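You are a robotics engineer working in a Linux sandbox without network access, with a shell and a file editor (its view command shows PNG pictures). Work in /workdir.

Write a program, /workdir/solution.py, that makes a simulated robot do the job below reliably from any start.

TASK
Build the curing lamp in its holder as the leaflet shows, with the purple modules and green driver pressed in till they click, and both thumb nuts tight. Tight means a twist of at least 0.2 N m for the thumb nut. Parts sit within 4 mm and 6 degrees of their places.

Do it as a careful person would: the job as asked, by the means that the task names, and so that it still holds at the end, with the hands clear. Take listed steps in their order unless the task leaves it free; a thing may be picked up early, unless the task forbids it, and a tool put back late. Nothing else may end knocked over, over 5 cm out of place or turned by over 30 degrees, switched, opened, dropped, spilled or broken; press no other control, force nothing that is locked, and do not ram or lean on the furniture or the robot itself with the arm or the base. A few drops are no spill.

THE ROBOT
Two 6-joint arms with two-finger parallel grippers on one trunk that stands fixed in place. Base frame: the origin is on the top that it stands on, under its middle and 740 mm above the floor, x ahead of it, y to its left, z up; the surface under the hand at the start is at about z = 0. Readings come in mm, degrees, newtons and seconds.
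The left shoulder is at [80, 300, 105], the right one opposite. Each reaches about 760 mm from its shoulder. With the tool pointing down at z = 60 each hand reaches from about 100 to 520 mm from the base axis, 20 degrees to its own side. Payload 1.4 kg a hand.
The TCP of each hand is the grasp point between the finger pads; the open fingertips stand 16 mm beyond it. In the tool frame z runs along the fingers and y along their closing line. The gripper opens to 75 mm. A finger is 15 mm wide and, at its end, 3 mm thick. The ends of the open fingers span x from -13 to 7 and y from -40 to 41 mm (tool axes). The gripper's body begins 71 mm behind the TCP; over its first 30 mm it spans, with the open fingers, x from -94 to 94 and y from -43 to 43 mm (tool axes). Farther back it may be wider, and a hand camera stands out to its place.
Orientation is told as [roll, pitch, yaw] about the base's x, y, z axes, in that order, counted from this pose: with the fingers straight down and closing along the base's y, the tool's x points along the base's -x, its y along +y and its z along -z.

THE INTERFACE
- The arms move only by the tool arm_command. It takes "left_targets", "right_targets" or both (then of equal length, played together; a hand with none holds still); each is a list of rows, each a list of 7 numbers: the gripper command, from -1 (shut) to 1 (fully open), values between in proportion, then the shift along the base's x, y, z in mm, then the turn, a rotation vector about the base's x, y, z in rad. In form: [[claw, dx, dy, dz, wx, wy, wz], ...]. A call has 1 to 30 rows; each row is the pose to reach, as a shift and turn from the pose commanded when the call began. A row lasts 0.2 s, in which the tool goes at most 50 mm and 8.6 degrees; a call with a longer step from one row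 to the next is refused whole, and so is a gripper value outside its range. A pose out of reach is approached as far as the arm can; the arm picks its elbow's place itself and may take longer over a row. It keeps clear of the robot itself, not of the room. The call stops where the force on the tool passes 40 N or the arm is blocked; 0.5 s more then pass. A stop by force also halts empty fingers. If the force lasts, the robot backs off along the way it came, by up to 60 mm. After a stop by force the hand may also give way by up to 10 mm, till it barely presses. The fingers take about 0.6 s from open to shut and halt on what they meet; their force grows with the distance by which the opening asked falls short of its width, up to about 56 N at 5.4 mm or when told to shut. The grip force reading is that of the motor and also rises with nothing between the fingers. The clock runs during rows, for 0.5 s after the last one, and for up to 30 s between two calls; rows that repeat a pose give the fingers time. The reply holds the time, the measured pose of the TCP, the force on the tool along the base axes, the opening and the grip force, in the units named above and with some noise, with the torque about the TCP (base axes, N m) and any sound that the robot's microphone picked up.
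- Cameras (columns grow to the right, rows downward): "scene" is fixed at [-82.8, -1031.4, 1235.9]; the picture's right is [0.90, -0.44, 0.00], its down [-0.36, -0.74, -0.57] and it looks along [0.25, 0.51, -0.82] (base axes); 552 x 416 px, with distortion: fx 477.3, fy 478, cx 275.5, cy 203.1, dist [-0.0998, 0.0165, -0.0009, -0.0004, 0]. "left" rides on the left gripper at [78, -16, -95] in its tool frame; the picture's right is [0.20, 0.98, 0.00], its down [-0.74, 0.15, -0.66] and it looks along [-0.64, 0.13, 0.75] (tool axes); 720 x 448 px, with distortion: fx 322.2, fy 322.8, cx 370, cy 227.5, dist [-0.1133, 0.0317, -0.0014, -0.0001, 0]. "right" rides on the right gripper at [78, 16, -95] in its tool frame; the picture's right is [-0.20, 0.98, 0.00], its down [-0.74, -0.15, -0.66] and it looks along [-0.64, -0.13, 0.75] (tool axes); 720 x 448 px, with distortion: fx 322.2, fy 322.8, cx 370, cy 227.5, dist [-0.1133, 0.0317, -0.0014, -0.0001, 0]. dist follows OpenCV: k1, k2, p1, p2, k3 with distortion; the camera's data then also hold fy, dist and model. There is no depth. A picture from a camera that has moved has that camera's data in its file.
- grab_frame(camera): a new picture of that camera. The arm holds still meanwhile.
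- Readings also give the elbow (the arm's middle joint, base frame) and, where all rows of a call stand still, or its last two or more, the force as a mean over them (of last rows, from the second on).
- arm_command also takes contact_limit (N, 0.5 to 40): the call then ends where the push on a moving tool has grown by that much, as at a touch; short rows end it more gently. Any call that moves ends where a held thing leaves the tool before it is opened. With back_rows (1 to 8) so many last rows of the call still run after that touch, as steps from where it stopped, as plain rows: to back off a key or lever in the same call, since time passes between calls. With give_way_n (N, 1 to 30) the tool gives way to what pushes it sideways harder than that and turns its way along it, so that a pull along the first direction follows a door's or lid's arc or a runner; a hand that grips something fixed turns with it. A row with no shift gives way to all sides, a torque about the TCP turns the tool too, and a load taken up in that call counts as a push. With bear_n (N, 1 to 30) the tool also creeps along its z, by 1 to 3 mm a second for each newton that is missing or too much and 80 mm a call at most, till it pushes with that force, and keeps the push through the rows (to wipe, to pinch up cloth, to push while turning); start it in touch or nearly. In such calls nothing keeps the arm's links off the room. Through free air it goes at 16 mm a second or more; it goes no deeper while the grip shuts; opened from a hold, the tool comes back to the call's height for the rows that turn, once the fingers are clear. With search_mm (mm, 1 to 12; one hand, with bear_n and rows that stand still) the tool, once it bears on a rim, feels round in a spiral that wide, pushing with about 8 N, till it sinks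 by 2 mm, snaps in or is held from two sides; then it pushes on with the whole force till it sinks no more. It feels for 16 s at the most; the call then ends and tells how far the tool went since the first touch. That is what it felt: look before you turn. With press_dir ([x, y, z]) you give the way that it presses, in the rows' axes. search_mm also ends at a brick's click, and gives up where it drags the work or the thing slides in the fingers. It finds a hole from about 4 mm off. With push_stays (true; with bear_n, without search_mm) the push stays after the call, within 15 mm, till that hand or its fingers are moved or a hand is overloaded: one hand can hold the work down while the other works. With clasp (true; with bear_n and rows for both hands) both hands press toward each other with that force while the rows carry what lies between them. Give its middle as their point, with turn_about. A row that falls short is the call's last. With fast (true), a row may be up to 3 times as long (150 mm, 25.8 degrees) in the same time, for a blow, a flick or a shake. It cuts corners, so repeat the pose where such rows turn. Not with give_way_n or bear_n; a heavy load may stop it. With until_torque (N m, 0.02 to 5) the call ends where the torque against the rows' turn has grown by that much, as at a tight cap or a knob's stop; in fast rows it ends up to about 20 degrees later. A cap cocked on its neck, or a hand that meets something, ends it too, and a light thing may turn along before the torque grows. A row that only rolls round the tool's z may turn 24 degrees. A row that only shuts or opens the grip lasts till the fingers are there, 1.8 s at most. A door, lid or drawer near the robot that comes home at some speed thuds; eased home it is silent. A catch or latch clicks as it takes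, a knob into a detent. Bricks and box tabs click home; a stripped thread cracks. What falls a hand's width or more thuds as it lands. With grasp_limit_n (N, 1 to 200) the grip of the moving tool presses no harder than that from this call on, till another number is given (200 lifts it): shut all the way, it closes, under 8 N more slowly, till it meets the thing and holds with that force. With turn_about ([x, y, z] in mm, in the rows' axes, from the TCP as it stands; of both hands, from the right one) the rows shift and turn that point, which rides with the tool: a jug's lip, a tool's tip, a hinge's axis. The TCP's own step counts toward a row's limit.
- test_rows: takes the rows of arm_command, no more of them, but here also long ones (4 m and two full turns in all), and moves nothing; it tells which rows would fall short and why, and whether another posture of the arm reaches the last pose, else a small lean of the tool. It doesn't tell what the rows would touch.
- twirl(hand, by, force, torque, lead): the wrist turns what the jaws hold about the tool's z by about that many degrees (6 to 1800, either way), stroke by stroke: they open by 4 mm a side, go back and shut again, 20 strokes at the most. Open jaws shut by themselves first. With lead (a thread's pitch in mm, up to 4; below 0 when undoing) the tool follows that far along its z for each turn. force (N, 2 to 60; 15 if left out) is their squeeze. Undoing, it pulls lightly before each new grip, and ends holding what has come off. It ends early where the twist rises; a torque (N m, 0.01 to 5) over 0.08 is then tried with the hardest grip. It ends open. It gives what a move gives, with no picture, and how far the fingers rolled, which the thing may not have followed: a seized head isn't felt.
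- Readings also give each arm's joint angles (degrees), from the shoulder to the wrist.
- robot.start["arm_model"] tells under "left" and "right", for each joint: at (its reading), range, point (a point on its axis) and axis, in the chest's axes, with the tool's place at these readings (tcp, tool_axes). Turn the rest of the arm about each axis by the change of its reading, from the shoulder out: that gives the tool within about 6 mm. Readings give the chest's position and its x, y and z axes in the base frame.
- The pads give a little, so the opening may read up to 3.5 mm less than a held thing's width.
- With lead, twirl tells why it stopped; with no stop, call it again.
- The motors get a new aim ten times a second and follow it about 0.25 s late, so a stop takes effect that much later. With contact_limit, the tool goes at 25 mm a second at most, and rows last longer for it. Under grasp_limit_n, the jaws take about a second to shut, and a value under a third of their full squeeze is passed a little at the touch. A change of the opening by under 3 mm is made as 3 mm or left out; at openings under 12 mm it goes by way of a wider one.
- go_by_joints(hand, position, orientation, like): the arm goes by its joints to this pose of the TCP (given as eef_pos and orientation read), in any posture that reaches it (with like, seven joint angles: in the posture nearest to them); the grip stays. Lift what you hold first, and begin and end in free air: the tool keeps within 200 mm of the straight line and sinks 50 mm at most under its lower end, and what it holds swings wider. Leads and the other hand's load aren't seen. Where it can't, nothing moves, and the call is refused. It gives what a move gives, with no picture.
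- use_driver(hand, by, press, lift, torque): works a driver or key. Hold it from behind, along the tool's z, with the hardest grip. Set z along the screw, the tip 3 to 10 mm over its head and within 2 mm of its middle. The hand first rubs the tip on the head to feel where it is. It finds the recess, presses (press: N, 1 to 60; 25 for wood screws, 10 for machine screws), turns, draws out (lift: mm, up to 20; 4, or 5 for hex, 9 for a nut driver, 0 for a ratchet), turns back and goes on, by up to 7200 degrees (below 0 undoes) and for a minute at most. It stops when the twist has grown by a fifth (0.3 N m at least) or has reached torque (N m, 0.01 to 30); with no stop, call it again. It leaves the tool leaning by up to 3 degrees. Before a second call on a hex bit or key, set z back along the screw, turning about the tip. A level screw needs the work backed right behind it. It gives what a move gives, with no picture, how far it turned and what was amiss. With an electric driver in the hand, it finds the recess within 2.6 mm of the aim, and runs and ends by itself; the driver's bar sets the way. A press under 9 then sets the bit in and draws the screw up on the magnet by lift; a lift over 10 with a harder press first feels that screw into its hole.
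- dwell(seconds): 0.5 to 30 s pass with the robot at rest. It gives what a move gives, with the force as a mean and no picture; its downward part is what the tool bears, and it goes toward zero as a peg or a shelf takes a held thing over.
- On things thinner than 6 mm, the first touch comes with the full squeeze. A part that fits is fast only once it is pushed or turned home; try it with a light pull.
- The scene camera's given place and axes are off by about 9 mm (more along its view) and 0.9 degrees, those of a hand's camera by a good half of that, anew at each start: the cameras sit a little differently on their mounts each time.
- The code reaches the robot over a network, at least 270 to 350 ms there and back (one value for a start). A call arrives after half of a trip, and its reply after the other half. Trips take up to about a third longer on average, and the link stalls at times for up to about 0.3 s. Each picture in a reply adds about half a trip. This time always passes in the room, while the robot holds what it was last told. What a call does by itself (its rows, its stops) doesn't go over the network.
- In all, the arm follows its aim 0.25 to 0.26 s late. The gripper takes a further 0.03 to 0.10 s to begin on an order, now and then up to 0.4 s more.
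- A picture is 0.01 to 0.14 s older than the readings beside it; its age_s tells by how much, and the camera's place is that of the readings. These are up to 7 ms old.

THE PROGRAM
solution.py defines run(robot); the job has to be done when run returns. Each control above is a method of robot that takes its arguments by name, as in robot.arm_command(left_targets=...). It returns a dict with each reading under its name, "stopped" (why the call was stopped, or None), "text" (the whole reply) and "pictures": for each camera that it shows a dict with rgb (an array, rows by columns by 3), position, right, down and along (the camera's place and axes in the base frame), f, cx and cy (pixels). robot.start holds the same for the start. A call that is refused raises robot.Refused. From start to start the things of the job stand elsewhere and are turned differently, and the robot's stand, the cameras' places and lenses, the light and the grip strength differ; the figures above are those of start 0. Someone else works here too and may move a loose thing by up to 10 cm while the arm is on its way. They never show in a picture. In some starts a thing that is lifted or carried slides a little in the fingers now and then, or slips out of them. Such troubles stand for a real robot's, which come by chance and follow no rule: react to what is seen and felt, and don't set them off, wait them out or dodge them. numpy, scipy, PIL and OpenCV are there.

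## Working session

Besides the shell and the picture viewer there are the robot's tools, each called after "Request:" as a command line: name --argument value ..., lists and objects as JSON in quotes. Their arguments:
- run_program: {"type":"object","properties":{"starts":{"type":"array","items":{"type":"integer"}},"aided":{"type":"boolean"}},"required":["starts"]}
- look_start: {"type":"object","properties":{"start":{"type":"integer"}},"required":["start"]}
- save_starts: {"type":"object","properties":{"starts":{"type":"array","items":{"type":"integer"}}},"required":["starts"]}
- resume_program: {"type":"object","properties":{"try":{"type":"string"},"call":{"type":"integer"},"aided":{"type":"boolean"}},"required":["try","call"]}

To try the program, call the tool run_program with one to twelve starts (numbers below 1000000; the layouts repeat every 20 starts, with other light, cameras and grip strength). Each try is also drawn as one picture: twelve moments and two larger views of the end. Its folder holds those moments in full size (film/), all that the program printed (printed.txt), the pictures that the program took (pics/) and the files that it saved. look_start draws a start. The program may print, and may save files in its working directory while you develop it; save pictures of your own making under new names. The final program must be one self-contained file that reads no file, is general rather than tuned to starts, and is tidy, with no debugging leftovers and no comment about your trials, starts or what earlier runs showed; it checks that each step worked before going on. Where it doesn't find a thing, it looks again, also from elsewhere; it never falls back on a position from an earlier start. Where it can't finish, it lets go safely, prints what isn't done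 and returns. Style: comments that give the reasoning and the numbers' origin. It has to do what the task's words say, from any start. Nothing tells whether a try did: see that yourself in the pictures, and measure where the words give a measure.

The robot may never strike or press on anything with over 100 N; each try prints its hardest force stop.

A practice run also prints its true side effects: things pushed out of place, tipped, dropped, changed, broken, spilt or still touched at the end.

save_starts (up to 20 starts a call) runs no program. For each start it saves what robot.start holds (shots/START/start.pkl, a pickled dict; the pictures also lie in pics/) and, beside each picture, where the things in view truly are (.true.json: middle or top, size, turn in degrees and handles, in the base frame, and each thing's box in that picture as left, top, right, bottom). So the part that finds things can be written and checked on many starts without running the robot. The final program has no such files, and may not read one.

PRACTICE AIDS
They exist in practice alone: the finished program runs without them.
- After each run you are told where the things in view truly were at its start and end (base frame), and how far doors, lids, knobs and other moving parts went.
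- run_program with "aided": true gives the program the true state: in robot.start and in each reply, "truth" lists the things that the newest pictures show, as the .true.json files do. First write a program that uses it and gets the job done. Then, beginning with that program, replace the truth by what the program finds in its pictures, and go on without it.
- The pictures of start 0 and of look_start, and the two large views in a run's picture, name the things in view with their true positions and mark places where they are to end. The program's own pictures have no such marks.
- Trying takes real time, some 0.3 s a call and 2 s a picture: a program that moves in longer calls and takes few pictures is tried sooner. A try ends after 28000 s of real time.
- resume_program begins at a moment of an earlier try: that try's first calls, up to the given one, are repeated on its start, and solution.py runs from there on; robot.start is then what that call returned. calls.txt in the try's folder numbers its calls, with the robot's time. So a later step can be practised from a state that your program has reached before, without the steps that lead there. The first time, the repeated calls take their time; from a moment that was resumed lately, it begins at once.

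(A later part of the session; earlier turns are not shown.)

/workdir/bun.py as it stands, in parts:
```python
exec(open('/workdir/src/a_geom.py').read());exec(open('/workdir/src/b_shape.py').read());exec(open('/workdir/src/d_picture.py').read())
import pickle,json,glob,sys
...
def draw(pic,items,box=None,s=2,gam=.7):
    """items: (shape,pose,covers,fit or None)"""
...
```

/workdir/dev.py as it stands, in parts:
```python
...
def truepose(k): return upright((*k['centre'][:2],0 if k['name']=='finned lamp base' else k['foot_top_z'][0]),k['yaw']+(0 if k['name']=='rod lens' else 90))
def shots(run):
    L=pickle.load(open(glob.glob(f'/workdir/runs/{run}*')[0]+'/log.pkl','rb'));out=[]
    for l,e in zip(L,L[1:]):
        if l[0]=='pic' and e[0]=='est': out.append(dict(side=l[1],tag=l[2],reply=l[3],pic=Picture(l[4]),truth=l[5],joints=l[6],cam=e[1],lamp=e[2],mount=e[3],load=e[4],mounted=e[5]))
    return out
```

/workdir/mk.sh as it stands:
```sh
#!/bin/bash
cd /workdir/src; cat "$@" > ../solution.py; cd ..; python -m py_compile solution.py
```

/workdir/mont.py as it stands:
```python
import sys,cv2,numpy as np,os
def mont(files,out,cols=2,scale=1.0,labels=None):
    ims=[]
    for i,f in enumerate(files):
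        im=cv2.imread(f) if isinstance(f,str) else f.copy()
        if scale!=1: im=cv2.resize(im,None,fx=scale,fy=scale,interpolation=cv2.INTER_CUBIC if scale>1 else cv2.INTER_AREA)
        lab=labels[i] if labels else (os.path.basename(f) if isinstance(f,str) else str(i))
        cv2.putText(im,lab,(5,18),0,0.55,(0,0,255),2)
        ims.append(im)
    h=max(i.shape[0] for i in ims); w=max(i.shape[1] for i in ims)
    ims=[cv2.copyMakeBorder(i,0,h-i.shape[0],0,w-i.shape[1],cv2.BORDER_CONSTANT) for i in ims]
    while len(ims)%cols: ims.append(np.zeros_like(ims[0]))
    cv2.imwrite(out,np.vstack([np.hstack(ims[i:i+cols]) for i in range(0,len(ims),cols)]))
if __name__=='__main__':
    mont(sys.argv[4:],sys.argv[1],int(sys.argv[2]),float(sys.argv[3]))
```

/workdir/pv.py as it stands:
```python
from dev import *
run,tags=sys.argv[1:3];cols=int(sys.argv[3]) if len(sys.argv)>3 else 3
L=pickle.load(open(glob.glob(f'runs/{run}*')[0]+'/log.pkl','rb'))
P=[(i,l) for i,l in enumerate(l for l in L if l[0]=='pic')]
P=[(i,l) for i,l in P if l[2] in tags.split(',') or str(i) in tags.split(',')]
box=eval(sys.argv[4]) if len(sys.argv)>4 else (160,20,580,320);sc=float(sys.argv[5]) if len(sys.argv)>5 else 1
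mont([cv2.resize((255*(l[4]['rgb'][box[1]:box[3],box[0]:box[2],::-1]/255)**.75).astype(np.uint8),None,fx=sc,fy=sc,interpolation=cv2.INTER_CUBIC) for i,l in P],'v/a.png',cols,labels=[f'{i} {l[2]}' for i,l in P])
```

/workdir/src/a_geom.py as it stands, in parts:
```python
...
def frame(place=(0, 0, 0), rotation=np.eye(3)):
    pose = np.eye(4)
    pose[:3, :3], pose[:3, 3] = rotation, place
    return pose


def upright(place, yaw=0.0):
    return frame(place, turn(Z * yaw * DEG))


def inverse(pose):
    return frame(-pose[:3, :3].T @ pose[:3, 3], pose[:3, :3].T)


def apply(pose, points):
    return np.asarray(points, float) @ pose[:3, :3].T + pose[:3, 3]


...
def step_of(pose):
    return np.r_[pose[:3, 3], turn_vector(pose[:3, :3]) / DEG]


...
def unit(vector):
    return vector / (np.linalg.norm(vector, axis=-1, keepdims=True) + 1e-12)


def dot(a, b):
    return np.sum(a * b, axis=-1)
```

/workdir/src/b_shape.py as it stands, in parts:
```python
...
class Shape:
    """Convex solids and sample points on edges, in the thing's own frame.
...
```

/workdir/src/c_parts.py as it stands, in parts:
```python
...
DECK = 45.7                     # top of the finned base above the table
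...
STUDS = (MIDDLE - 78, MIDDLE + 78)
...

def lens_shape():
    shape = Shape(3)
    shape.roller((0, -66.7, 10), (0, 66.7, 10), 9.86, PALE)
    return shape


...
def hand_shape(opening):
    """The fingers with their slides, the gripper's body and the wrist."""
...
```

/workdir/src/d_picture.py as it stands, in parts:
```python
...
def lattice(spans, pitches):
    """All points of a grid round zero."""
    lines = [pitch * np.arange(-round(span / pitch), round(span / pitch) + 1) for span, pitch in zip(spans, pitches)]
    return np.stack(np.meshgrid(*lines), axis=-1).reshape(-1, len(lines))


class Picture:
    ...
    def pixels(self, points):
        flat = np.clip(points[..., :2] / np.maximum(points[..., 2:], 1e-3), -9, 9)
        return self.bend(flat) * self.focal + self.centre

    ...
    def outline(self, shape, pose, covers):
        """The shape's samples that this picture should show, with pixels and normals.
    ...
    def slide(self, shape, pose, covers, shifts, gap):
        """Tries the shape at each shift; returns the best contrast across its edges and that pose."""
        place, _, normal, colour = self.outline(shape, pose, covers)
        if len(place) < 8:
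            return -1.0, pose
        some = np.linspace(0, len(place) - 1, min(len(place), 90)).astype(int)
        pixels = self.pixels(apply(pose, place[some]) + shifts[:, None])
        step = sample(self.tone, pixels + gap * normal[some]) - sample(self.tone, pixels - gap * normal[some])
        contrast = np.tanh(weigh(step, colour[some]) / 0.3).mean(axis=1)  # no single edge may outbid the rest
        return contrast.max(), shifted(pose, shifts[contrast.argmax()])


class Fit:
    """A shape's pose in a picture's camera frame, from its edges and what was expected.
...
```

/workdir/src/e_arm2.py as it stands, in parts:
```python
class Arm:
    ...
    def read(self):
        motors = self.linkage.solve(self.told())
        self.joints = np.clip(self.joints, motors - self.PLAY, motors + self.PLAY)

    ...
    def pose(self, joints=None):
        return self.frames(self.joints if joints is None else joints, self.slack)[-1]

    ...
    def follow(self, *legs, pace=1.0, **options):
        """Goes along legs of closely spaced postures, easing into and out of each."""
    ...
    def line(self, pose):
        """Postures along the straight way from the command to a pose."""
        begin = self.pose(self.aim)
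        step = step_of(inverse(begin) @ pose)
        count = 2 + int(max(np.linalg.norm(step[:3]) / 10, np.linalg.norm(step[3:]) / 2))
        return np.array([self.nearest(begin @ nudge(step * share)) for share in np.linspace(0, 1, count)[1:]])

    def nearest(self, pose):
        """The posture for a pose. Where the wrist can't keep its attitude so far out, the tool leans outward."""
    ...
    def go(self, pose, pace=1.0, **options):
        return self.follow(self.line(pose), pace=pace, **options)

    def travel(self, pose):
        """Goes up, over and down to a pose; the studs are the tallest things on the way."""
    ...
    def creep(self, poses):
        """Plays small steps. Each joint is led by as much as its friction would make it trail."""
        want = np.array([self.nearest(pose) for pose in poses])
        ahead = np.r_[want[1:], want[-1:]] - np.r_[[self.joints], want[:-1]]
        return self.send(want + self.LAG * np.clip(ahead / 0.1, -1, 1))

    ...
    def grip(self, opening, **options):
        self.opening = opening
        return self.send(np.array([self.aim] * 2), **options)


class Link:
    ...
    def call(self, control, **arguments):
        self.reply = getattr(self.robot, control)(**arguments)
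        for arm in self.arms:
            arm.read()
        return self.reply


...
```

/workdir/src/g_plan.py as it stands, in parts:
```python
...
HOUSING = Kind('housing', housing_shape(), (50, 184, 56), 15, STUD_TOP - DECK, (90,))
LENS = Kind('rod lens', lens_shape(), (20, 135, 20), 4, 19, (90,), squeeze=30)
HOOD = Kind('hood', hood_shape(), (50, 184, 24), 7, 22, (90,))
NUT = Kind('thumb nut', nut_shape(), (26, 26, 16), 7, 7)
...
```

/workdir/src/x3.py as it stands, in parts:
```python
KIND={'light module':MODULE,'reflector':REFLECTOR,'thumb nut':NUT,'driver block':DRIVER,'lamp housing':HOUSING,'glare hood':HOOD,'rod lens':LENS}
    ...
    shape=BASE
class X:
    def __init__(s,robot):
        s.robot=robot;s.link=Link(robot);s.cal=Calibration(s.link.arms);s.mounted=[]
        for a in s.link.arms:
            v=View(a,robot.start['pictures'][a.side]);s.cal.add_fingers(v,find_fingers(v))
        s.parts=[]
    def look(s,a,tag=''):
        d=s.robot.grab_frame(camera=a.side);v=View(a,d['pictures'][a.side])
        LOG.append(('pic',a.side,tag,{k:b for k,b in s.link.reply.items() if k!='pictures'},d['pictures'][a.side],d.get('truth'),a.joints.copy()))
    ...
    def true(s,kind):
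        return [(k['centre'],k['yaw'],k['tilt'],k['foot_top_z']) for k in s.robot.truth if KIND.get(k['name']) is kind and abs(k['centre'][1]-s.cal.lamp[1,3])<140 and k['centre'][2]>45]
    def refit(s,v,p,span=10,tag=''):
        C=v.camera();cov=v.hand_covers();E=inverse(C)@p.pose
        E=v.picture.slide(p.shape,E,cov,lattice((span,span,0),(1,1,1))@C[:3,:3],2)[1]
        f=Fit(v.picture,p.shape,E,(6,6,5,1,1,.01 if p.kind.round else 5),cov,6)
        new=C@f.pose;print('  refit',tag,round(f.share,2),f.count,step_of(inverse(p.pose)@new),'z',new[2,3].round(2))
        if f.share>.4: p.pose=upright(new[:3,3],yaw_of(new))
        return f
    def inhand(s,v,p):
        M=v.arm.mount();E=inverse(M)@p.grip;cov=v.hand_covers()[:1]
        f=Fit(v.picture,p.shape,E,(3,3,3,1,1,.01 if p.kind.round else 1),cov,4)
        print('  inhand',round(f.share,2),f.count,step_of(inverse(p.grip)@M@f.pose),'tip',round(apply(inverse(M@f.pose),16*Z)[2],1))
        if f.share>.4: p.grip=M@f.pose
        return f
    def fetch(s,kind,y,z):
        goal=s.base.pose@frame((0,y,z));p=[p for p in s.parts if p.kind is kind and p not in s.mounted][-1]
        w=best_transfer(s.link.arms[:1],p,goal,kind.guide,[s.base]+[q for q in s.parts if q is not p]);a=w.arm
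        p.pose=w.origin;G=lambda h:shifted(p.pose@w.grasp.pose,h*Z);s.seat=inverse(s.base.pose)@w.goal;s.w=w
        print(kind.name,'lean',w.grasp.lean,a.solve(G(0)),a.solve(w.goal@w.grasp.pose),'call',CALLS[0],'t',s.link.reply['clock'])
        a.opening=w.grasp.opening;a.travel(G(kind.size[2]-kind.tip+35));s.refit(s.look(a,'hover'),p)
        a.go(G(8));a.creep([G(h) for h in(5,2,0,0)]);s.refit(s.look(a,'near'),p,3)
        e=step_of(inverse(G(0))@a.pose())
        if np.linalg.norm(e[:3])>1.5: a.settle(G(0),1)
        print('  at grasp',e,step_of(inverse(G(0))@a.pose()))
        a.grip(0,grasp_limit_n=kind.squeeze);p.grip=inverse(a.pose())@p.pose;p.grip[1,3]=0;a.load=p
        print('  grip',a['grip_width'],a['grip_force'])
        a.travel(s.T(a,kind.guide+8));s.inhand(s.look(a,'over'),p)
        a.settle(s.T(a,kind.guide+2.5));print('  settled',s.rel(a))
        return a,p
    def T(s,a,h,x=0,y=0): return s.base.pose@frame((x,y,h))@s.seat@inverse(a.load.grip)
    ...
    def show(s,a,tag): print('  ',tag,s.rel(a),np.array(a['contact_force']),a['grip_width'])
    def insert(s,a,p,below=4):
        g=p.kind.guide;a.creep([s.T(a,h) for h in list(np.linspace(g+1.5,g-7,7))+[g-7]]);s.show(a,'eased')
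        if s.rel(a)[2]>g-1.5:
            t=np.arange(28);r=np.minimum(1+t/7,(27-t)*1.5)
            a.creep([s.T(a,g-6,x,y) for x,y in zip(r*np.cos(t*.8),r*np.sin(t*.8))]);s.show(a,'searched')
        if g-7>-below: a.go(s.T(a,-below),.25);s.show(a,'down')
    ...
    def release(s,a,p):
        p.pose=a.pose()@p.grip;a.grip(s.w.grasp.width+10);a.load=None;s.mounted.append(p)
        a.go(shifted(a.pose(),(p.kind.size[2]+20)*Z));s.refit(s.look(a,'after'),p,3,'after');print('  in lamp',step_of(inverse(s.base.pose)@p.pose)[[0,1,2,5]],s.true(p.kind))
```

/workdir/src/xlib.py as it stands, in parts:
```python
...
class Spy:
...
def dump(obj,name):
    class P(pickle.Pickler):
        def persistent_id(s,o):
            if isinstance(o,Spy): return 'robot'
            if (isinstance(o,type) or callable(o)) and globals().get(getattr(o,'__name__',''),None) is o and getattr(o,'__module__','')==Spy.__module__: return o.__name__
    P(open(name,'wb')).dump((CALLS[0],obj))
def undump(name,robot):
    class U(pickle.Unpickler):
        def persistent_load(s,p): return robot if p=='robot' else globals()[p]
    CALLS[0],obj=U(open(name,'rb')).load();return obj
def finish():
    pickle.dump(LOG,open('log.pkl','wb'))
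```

View /workdir/v/a.png

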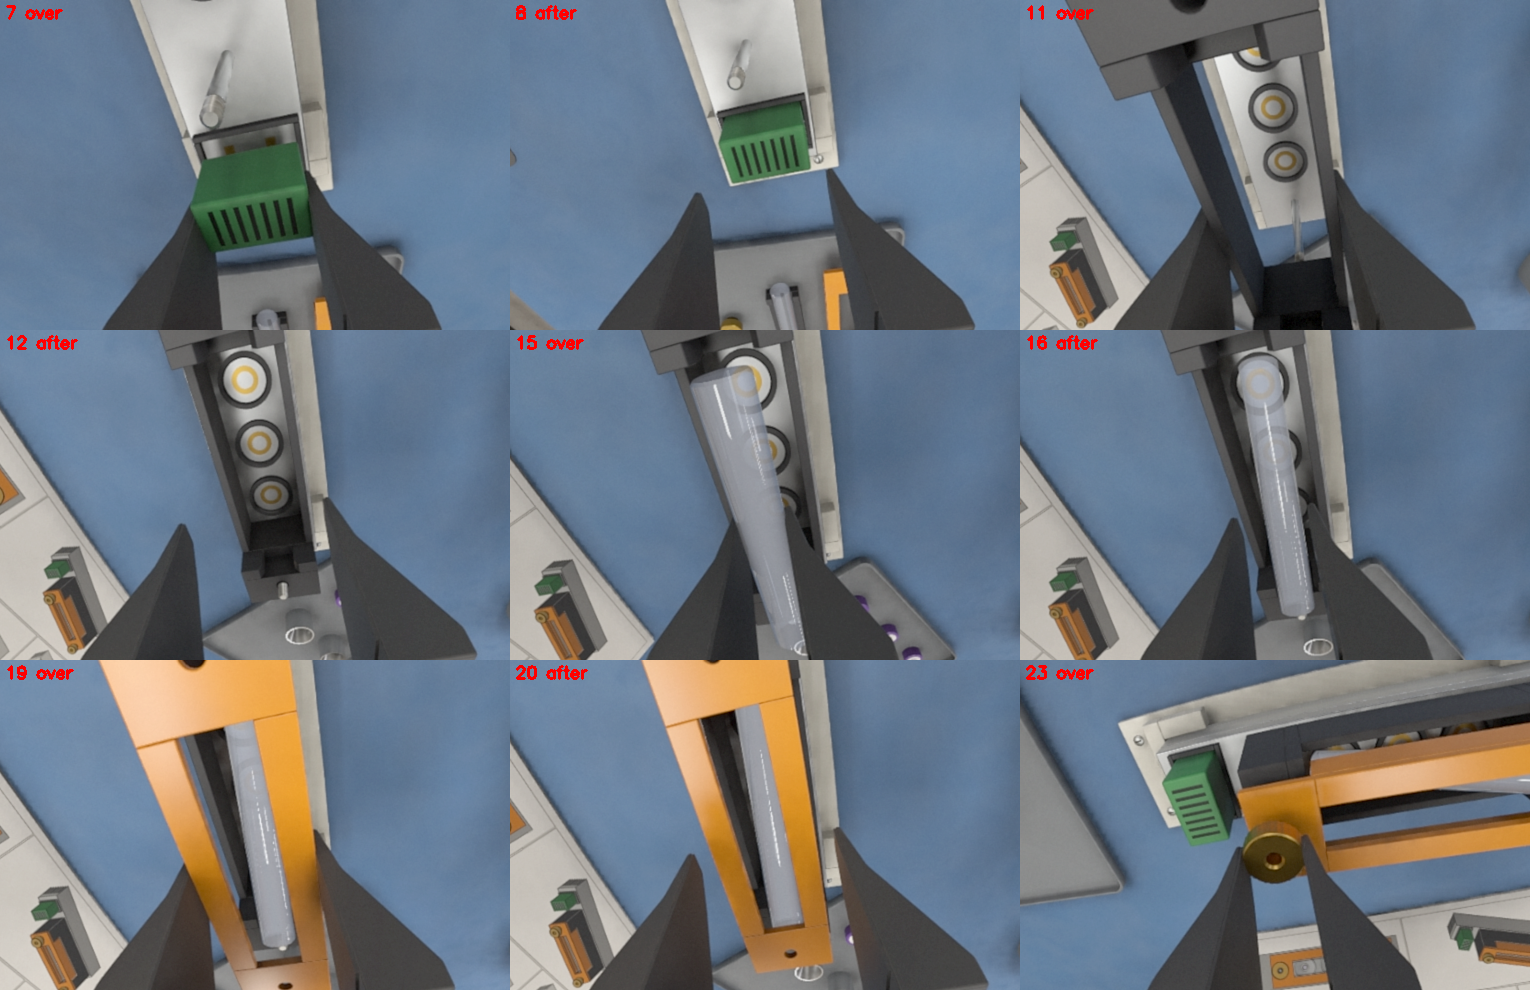

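```bash
cd /workdir && cat > t4.py <<'E'
from dev import *
S=shots('012');ims=[]
t=[k for k in S[13]['truth'] if k['name']=='rod lens'][0];P=S[13]['lamp']@inverse(upright((310,-300,0)))@truepose(t)
for i in (13,14,15):
    s=S[i];M=s['mount'];cov=[(hand_shape(round(s['reply']['right_grip_width'],1)),inverse(M))]
    E=inverse(M)@s['load'][1] if s['load'] else inverse(s['cam'])@P
    f=Fit(s['pic'],LENS.shape,E,(6,6,6,1,1,3),cov,6);print(f.share,step_of(inverse(E)@f.pose))
    ims.append(draw(s['pic'],[f],(240,0,480,350),2))
mont(ims,'v/a.png',3)
E
python t4.py
```

```text
0.8333333333333334 [ 0.53 -2.5  -1.39 -0.02  0.   -0.49]
0.9351851851851852 [-0.7  -0.47  2.85  0.2  -0.   -0.8 ]
0.7428571428571429 [-0.34  0.32  0.72 -0.04 -0.    0.02]
```

View /workdir/v/a.png

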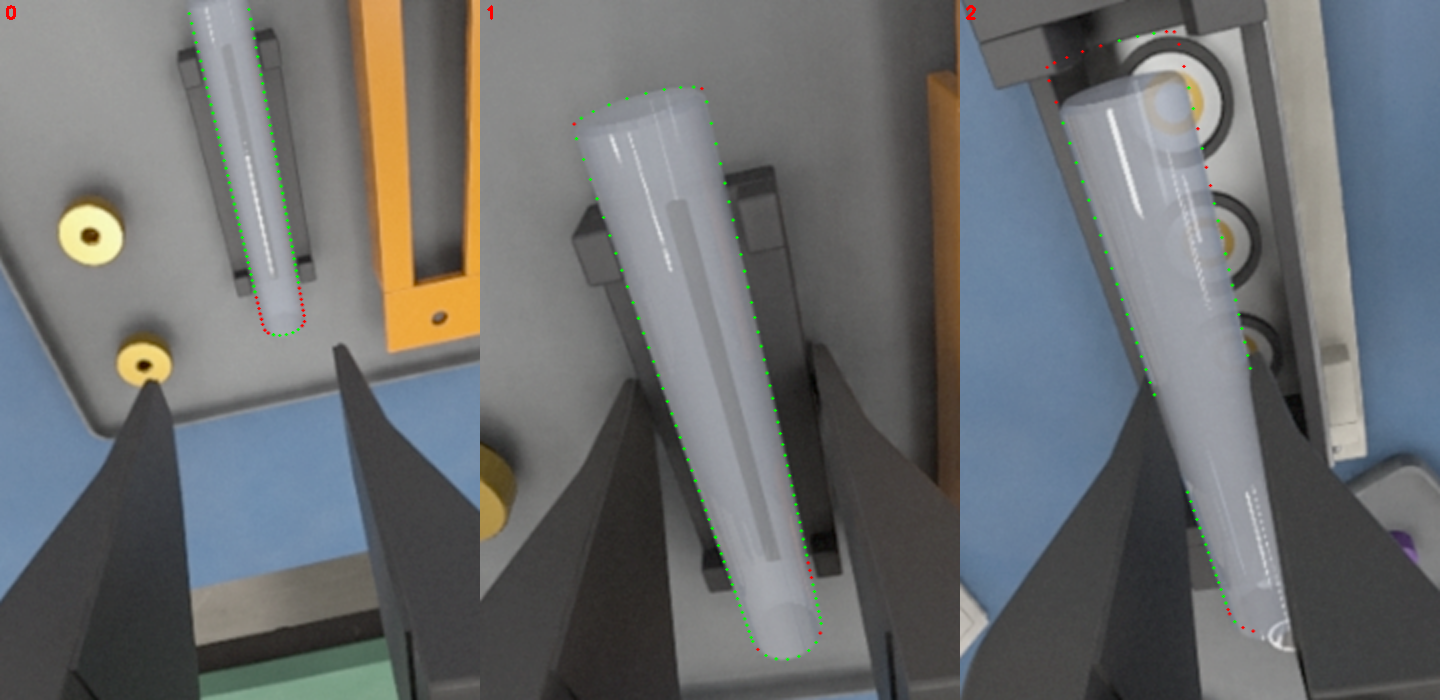

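```bash
cd /workdir && python - <<'E'
s=open('src/d_picture.py').read()
s=s.replace('''        place, _, normal, colour = self.outline(shape, pose, covers)
        if len(place) < 8:
            return -1.0, pose
        some = np.linspace(0, len(place) - 1, min(len(place), 90)).astype(int)
''','''        place, pixels, normal, colour = self.outline(shape, pose, covers)
        some = np.arange(len(place))
        if np.linalg.matrix_rank(shifts) == 1:  # edges that run along the shifts tell nothing
            some = some[np.abs(dot(normal, unit(self.pixels(apply(pose, place) + unit(shifts[0])) - pixels))) > 0.6]
        if len(some) < 6:
            return -1.0, pose
        some = some[np.linspace(0, len(some) - 1, min(len(some), 90)).astype(int)]
''')
open('src/d_picture.py','w').write(s)
s=open('src/c_parts.py').read()
s=s.replace('''def lens_shape():
    shape = Shape(3)
''','''def lens_shape():
    shape = Shape(2)
''')
open('src/c_parts.py','w').write(s)
s=open('src/g_plan.py').read()
s=s.replace("(20, 135, 20), 4, 19, (90,), squeeze=30)","(20, 135, 20), 4.5, 18.75, (90,))")
open('src/g_plan.py','w').write(s)
s=open('src/x3.py').read()
s=s.replace('''.01 if p.kind.round else 5),cov,6)
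''','''.01 if p.kind.round else 5),cov,6)
        if p.kind.size[1]>100:
            E2=v.picture.slide(p.shape,f.pose,cov,lattice((0,14,0),(1,.4,1))@f.pose[:3,:3].T,1.5)[1]
            f=Fit(v.picture,p.shape,E2,(6,6,5,1,1,5),cov,3)
''').replace('''.01 if p.kind.round else 1),cov,4)
''','''.01 if p.kind.round else 1),cov,4)
        if p.kind.size[1]>100:
            E2=v.picture.slide(p.shape,f.pose,cov,lattice((0,8,0),(1,.4,1))@f.pose[:3,:3].T,1.5)[1]
            f=Fit(v.picture,p.shape,E2,(3,3,3,2,.3,1),cov,3)
''').replace("a.travel(G(kind.size[2]-kind.tip+35))","a.travel(G(kind.size[2]-kind.tip+35)@frame(X_*kind.size[1]/4))").replace("        a.go(G(8));a.creep([G(h) for h in(5,2,0,0)]);s.refit(s.look(a,'near'),p,3)","        a.follow(a.line(G(kind.size[2]-kind.tip+12)),[a.nearest(G(10))]);a.creep([G(h) for h in(7,4,4)]);s.refit(s.look(a,'near'),p,3);a.creep([G(h) for h in(2,0,0)])")
s=s.replace("g=p.kind.guide;a.creep(","""g=p.kind.guide
        if p.kind is LENS:
            t=np.arange(20);a.creep([s.T(a,g+.5-.4*k,0,3*np.sin(k*np.pi/4)*min(1,(19-k)/4)) for k in t]);s.show(a,'zigzag')
        a.creep(""").replace("np.linspace(g+1.5,g-7,7)","np.linspace(g+1.5 if p.kind is not LENS else g-7,g-7,7)")
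s='X_=X\n'+s.replace('class X:','class XX:')
open('src/x3.py','w').write(s)
s=open('src/xlib.py').read()
s=s.replace("else globals()[p]","else globals()['XX' if p=='X' else p]")
open('src/xlib.py','w').write(s)
E
cat > src/x2.py <<'E'
def run(robot):
    robot=Spy(robot);VERB[0]=2
    try:
        s=undump('/workdir/runs/012_start1/s48.pkl',robot)
        for p in s.parts:
            p.kind=[k for k in KIND.values() if k.name==p.kind.name][0];p.shape=p.kind.shape
        for kind,y,z in [(LENS,25,DECK+37.25),(HOOD,25,DECK+56-19.45)]:
            a,p=s.fetch(kind,y,z);dump(s,f's{CALLS[0]}.pkl');s.insert(a,p)
            s.release(a,p)
        a,p=s.fetch(NUT,STUDS[0],106)
        dump(s,f's{CALLS[0]}.pkl');print(CALLS)
    finally: finish()
E
./mk.sh $(cat base.txt) xlib.py x3.py x2.py; grep -n "class X" src/x3.py; sed -n 1,3p src/x3.py | cut -c1-80
```

```text
5:class XX:
X_=X
KIND={'light module':MODULE,'reflector':REFLECTOR,'thumb nut':NUT,'driver block'
class Base:
```

Request:
resume_program --try "012_start1" --call 48 --aided true

```text
start 1: the program ran to its end; ended at 240 s after 59 calls; force stops 0; side effects: cl nut1 is still touched; picture: runs/013_start1/film.png
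truly, at the start (base frame, mm): reflector middle [244.0, 84.0, 18.0], turned -60.0 degrees; reflector middle [279.0, 24.0, 18.0], turned -60.0 degrees; reflector middle [314.0, -37.0, 18.0], turned -60.0 degrees; lamp housing middle [343.0, 61.0, 32.0], turned -60.0 degrees; rod lens middle [279.0, -649.0, 22.0], turned -2.0 degrees; glare hood middle [350.0, -652.0, 16.0], turned -93.0 degrees; light module middle [186.0, 51.0, 11.0], turned -60.0 degrees; light module middle [221.0, -10.0, 11.0], turned -60.0 degrees; light module middle [256.0, -71.0, 11.0], turned -60.0 degrees; thumb nut middle [209.0, -650.0, 12.0], turned -93.0 degrees; thumb nut middle [206.0, -720.0, 12.0], turned -93.0 degrees; driver block middle [218.0, -571.0, 22.0], turned -93.0 degrees; finned lamp base middle [310.0, -300.0, 60.0], turned -90.0 degrees; leaflet middle [604.0, -257.0, 133.0], turned -89.0 degrees; kitting tray middle [286.0, 28.0, 7.0], turned -60.0 degrees; lens cradle middle [279.0, -649.0, 12.0], turned -93.0 degrees
truly, at the end (base frame, mm): reflector middle [244.0, 84.0, 18.0], turned -60.0 degrees; reflector middle [279.0, 24.0, 18.0], turned -60.0 degrees; reflector middle [314.0, -37.0, 18.0], turned -60.0 degrees; lamp housing middle [310.0, -275.0, 74.0], turned -90.0 degrees; rod lens middle [310.0, -275.0, 92.0], turned -179.0 degrees; glare hood middle [310.0, -275.0, 95.0], turned 90.0 degrees; light module middle [186.0, 51.0, 11.0], turned -60.0 degrees; light module middle [221.0, -10.0, 11.0], turned -60.0 degrees; light module middle [256.0, -71.0, 11.0], turned -60.0 degrees; thumb nut middle [311.0, -354.0, 123.0], turned -29.0 degrees; driver block middle [310.0, -400.0, 64.0], turned -90.0 degrees; finned lamp base middle [310.0, -300.0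, 60.0], turned -90.0 degrees; leaflet middle [604.0, -257.0, 133.0], turned -89.0 degrees; lens cradle middle [279.0, -648.0, 12.0], turned -93.0 degrees; kitting tray middle [284.0, -649.0, 7.0], turned -93.0 degrees; kitting tray middle [286.0, 28.0, 7.0], turned -60.0 degrees
rod lens lean 0 [-61.39  41.37  68.35  68.16  91.59  32.89] [ 15.81  -3.91 113.23  69.07  90.56 -71.96] call 48 t 102.1
  refit  0.85 137 [-0.45  4.86 -4.37 -0.25  0.   -0.54] z 7.63
  refit  0.97 148 [ 1.44 -4.51  6.86 -0.44 -0.01 -0.24] z 14.49
  at grasp [-4.96  1.51  4.04  0.15 -0.23  0.08] [-1.82 -0.33  1.41  0.2  -0.08  0.02]
  grip 18.9 60.1
  base over 0.99 77 [-0.1  -0.05  0.03  0.   -0.   -0.04]
  inhand 0.82 84 [-0.22  0.02  0.99 -0.58 -0.   -0.23] tip 2.1
  settled [-0.66 -0.25 22.04  0.15  0.1   0.02]
   zigzag [ 0.56 -0.45 11.43  0.03 -0.1  -0.29] [ 1.4 -0.1  0.6] 18.9
   eased [ 0.35 -0.51 11.53  0.03 -0.1  -0.29] [ 0.  -0.9 -0.5] 18.9
   down [ 0.32 -1.18  0.91 -0.08 -0.4  -0.35] [-0.4  0.7  2.1] 18.9
  base after 1.0 56 [-0.02 -0.27 -0.1   0.    0.01 -0.06]
  refit after 0.91 126 [-0.06 -0.45  0.57 -1.39 -0.    0.01] z 84.18
  in lamp [ 0.24 23.64 84.54 -0.28] [([310.0, -275.0, 92.0], 0.0, 90, [82.0, 102.0])]
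hood lean 0 [-54.28  53.82  47.65  76.5   91.54  41.  ] [ 15.73  -3.96 112.88  69.47  90.55 -71.93] call 71 t 156.4
  refit  0.99 318 [-1.06  0.62  3.23  0.36  0.27  0.64] z 7.23
  refit  0.94 250 [ 0.95  0.12 -0.22  0.31  0.53 -0.23] z 7.01
  at grasp [ 1.08  2.28  2.44  0.67  0.81 -0.17] [-1.58  0.29 -2.69 -0.12 -0.28  0.11]
  grip 49.3 60.2
  base over 0.92 11 [-0.   -0.01 -0.    0.   -0.    0.  ]
  inhand 0.95 218 [-0.02 -1.62 -2.71  1.17  0.11 -0.04] tip 12.7
  settled [-0.82 -0.2  24.6   0.04  0.05  0.1 ]
   eased [-0.01 -0.21 15.99  0.03 -0.15 -0.01] [-0.8  0.8 -1. ] 49.3
   down [ 0.29 -0.14  1.68  0.02 -0.35 -0.03] [0.8 1.3 2.9] 49.3
  base after 0.88 7 [ 0.07 -0.28 -0.14  0.    0.   -0.02]
  refit after 0.89 244 [-0.6   0.05 -0.04 -0.14  0.79 -0.  ] z 83.53
  in lamp [-0.31 24.91 83.89 -0.04] [([310.0, -275.0, 95.0], 90.0, 0, [83.0, 108.0])]
thumb nut lean 0 [-66.15  45.39  62.53  69.89  91.62 -60.87] [ -3.1   -1.35 105.02  74.74  90.87 -60.76] call 93 t 207.0
  refit  0.93 56 [-1.19 -1.92  2.49  0.   -0.07  0.  ] z 6.49
  refit  0.97 58 [-0.94  0.18  0.59  0.03 -0.03  0.  ] z 7.08
  at grasp [-0.06 -0.54 -4.22  0.53  0.01 -0.15] [ 0.    0.77  0.21  0.02  0.1  -0.02]
  grip 25.3 60.5
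  base over 0.88 43 [ 0.21 -0.86  0.07  0.01  0.    0.03]
  inhand 0.42 17 [-0.23 -0.03 -0.42 -0.02 -0.02 -0.  ] tip 8.2
  settled [ 1.03  0.3   9.23  0.03 -0.    0.18]
[107]
```

```bash
cd /workdir; head -12 runs/013*/printed.txt | cut -c1-170; python pv.py 013 over,after,near 3 '(110,0,620,330)'
```

```text
rod lens lean 0 [-61.39  41.37  68.35  68.16  91.59  32.89] [ 15.81  -3.91 113.23  69.07  90.56 -71.96] call 48 t 102.1
  refit  0.85 137 [-0.45  4.86 -4.37 -0.25  0.   -0.54] z 7.63
  refit  0.97 148 [ 1.44 -4.51  6.86 -0.44 -0.01 -0.24] z 14.49
  at grasp [-4.96  1.51  4.04  0.15 -0.23  0.08] [-1.82 -0.33  1.41  0.2  -0.08  0.02]
  grip 18.9 60.1
  base over 0.99 77 [-0.1  -0.05  0.03  0.   -0.   -0.04]
  inhand 0.82 84 [-0.22  0.02  0.99 -0.58 -0.   -0.23] tip 2.1
  settled [-0.66 -0.25 22.04  0.15  0.1   0.02]
   zigzag [ 0.56 -0.45 11.43  0.03 -0.1  -0.29] [ 1.4 -0.1  0.6] 18.9
   eased [ 0.35 -0.51 11.53  0.03 -0.1  -0.29] [ 0.  -0.9 -0.5] 18.9
   down [ 0.32 -1.18  0.91 -0.08 -0.4  -0.35] [-0.4  0.7  2.1] 18.9
  base after 1.0 56 [-0.02 -0.27 -0.1   0.    0.01 -0.06]
```

View /workdir/v/a.png

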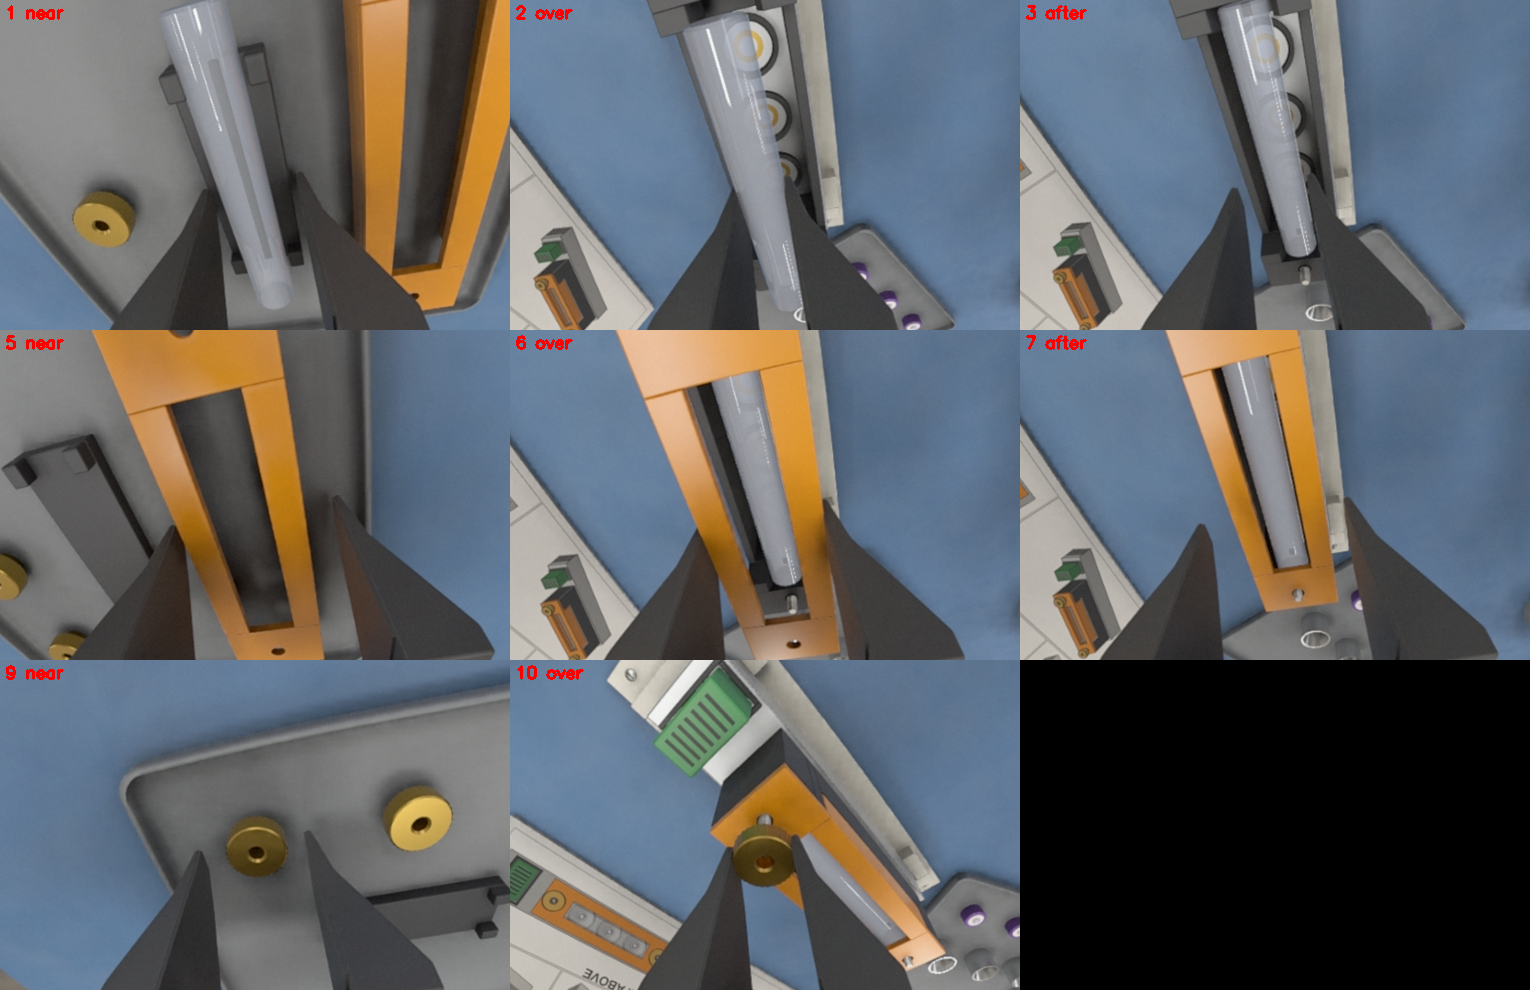

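```bash
cd /workdir && cat > src/x2.py <<'E'
def run(robot):
    robot=Spy(robot);VERB[0]=2
    try:
        s=undump('/workdir/runs/013_start1/s107.pkl',robot);a=s.link.arms[0];p=a.load
        def tr(tag): s.look(a,tag);print('   TRUE',s.true(NUT))
        s.insert(a,p,0);tr('on')
        a.go(s.T(a,3));a.grip(36);s.show(a,'open');tr('open')
        for k in range(3):
            t=s.link.reply['clock']
            r=s.link.call('twirl',hand='right',by=720,force=15,torque=0.3,lead=1.0);s.show(a,'twirled');print(r['clock']-t,a.joints,r['stopped']);tr('tw')
            if 'twist' in r['text']: break
    finally: finish()
E
./mk.sh $(cat base.txt) xlib.py x3.py x2.py
```

```text
(no output)
```

Request:
resume_program --try "013_start1" --call 107 --aided true

```text
start 1: the program ran to its end; ended at 372 s after 11 calls; force stops 0; side effects: none; picture: runs/014_start1/film.png
truly, at the start (base frame, mm): reflector middle [244.0, 84.0, 18.0], turned -60.0 degrees; reflector middle [279.0, 24.0, 18.0], turned -60.0 degrees; reflector middle [314.0, -37.0, 18.0], turned -60.0 degrees; lamp housing middle [343.0, 61.0, 32.0], turned -60.0 degrees; rod lens middle [279.0, -649.0, 22.0], turned -2.0 degrees; glare hood middle [350.0, -652.0, 16.0], turned -93.0 degrees; light module middle [186.0, 51.0, 11.0], turned -60.0 degrees; light module middle [221.0, -10.0, 11.0], turned -60.0 degrees; light module middle [256.0, -71.0, 11.0], turned -60.0 degrees; thumb nut middle [209.0, -650.0, 12.0], turned -93.0 degrees; thumb nut middle [206.0, -720.0, 12.0], turned -93.0 degrees; driver block middle [218.0, -571.0, 22.0], turned -93.0 degrees; finned lamp base middle [310.0, -300.0, 60.0], turned -90.0 degrees; leaflet middle [604.0, -257.0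, 133.0], turned -89.0 degrees; kitting tray middle [286.0, 28.0, 7.0], turned -60.0 degrees; lens cradle middle [279.0, -649.0, 12.0], turned -93.0 degrees
truly, at the end (base frame, mm): reflector middle [244.0, 84.0, 18.0], turned -60.0 degrees; reflector middle [279.0, 24.0, 18.0], turned -60.0 degrees; reflector middle [314.0, -37.0, 18.0], turned -60.0 degrees; lamp housing middle [311.0, -275.0, 74.0], turned -90.0 degrees; rod lens middle [311.0, -275.0, 92.0], turned -180.0 degrees; glare hood middle [311.0, -274.0, 95.0], turned 91.0 degrees; light module middle [186.0, 51.0, 11.0], turned -60.0 degrees; light module middle [221.0, -10.0, 11.0], turned -60.0 degrees; light module middle [256.0, -71.0, 11.0], turned -60.0 degrees; thumb nut middle [209.0, -650.0, 12.0], turned -93.0 degrees; thumb nut middle [311.0, -353.0, 120.0], turned -164.0 degrees; driver block middle [311.0, -400.0, 64.0], turned -90.0 degrees; finned lamp base middle [311.0, -300.0, 60.0], turned -90.0 degrees; lens cradle middle [279.0, -648.0, 12.0], turned -93.0 degrees; kitting tray middle [284.0, -649.0, 7.0], turned -93.0 degrees; leaflet middle [604.0, -257.0, 133.0], turned -89.0 degrees
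   eased [-0.22  0.44  5.28  0.   -0.41 -0.01] [4.5 0.  5.1] 25.3
   TRUE [([310.0, -353.0, 121.0], -30.0, 0, [113.0, 129.0])]
   open [ 0.57  0.44  4.89  0.   -0.54 -0.07] [ 2.  -0.2  1. ] 36.3
   TRUE [([310.0, -353.0, 121.0], -30.0, 0, [113.0, 129.0])]
    113 twirl fingers rolled: 173.0|strokes: 5
   twirled [ -0.97  -1.09  -4.34   0.76  -1.08 162.48] [1.1 0.3 1. ] 75.0
75.30000000000001 [-22.19  -9.38 112.97  75.26  90.45 117.64] None
   TRUE [([310.0, -353.0, 120.0], 162.0, 0, [112.0, 128.0])]
    115 twirl fingers rolled: 0.0|strokes: 0|stopped: the grip shut on nothing
   twirled [-30.53 -15.71  -9.76   7.93   2.76 159.5 ] [ 0.  -0.3  0. ] 0.0
47.599999999999966 [-25.14 -10.11 114.12  79.03  94.44 117.64] the grip shut on nothing
   TRUE [([311.0, -353.0, 120.0], -164.0, 0, [112.0, 128.0])]
    117 twirl fingers rolled: 0.0|strokes: 0|stopped: the jaws are shut, and hold nothing
   twirled [-30.44 -15.75  -9.76   7.93   2.76 159.49] [ 0.2 -0.6  0.4] 0.0
2.8000000000000114 [-25.14 -10.09 114.1   79.03  94.44 117.65] the jaws are shut, and hold nothing
   TRUE [([311.0, -353.0, 120.0], -164.0, 0, [112.0, 128.0])]
```

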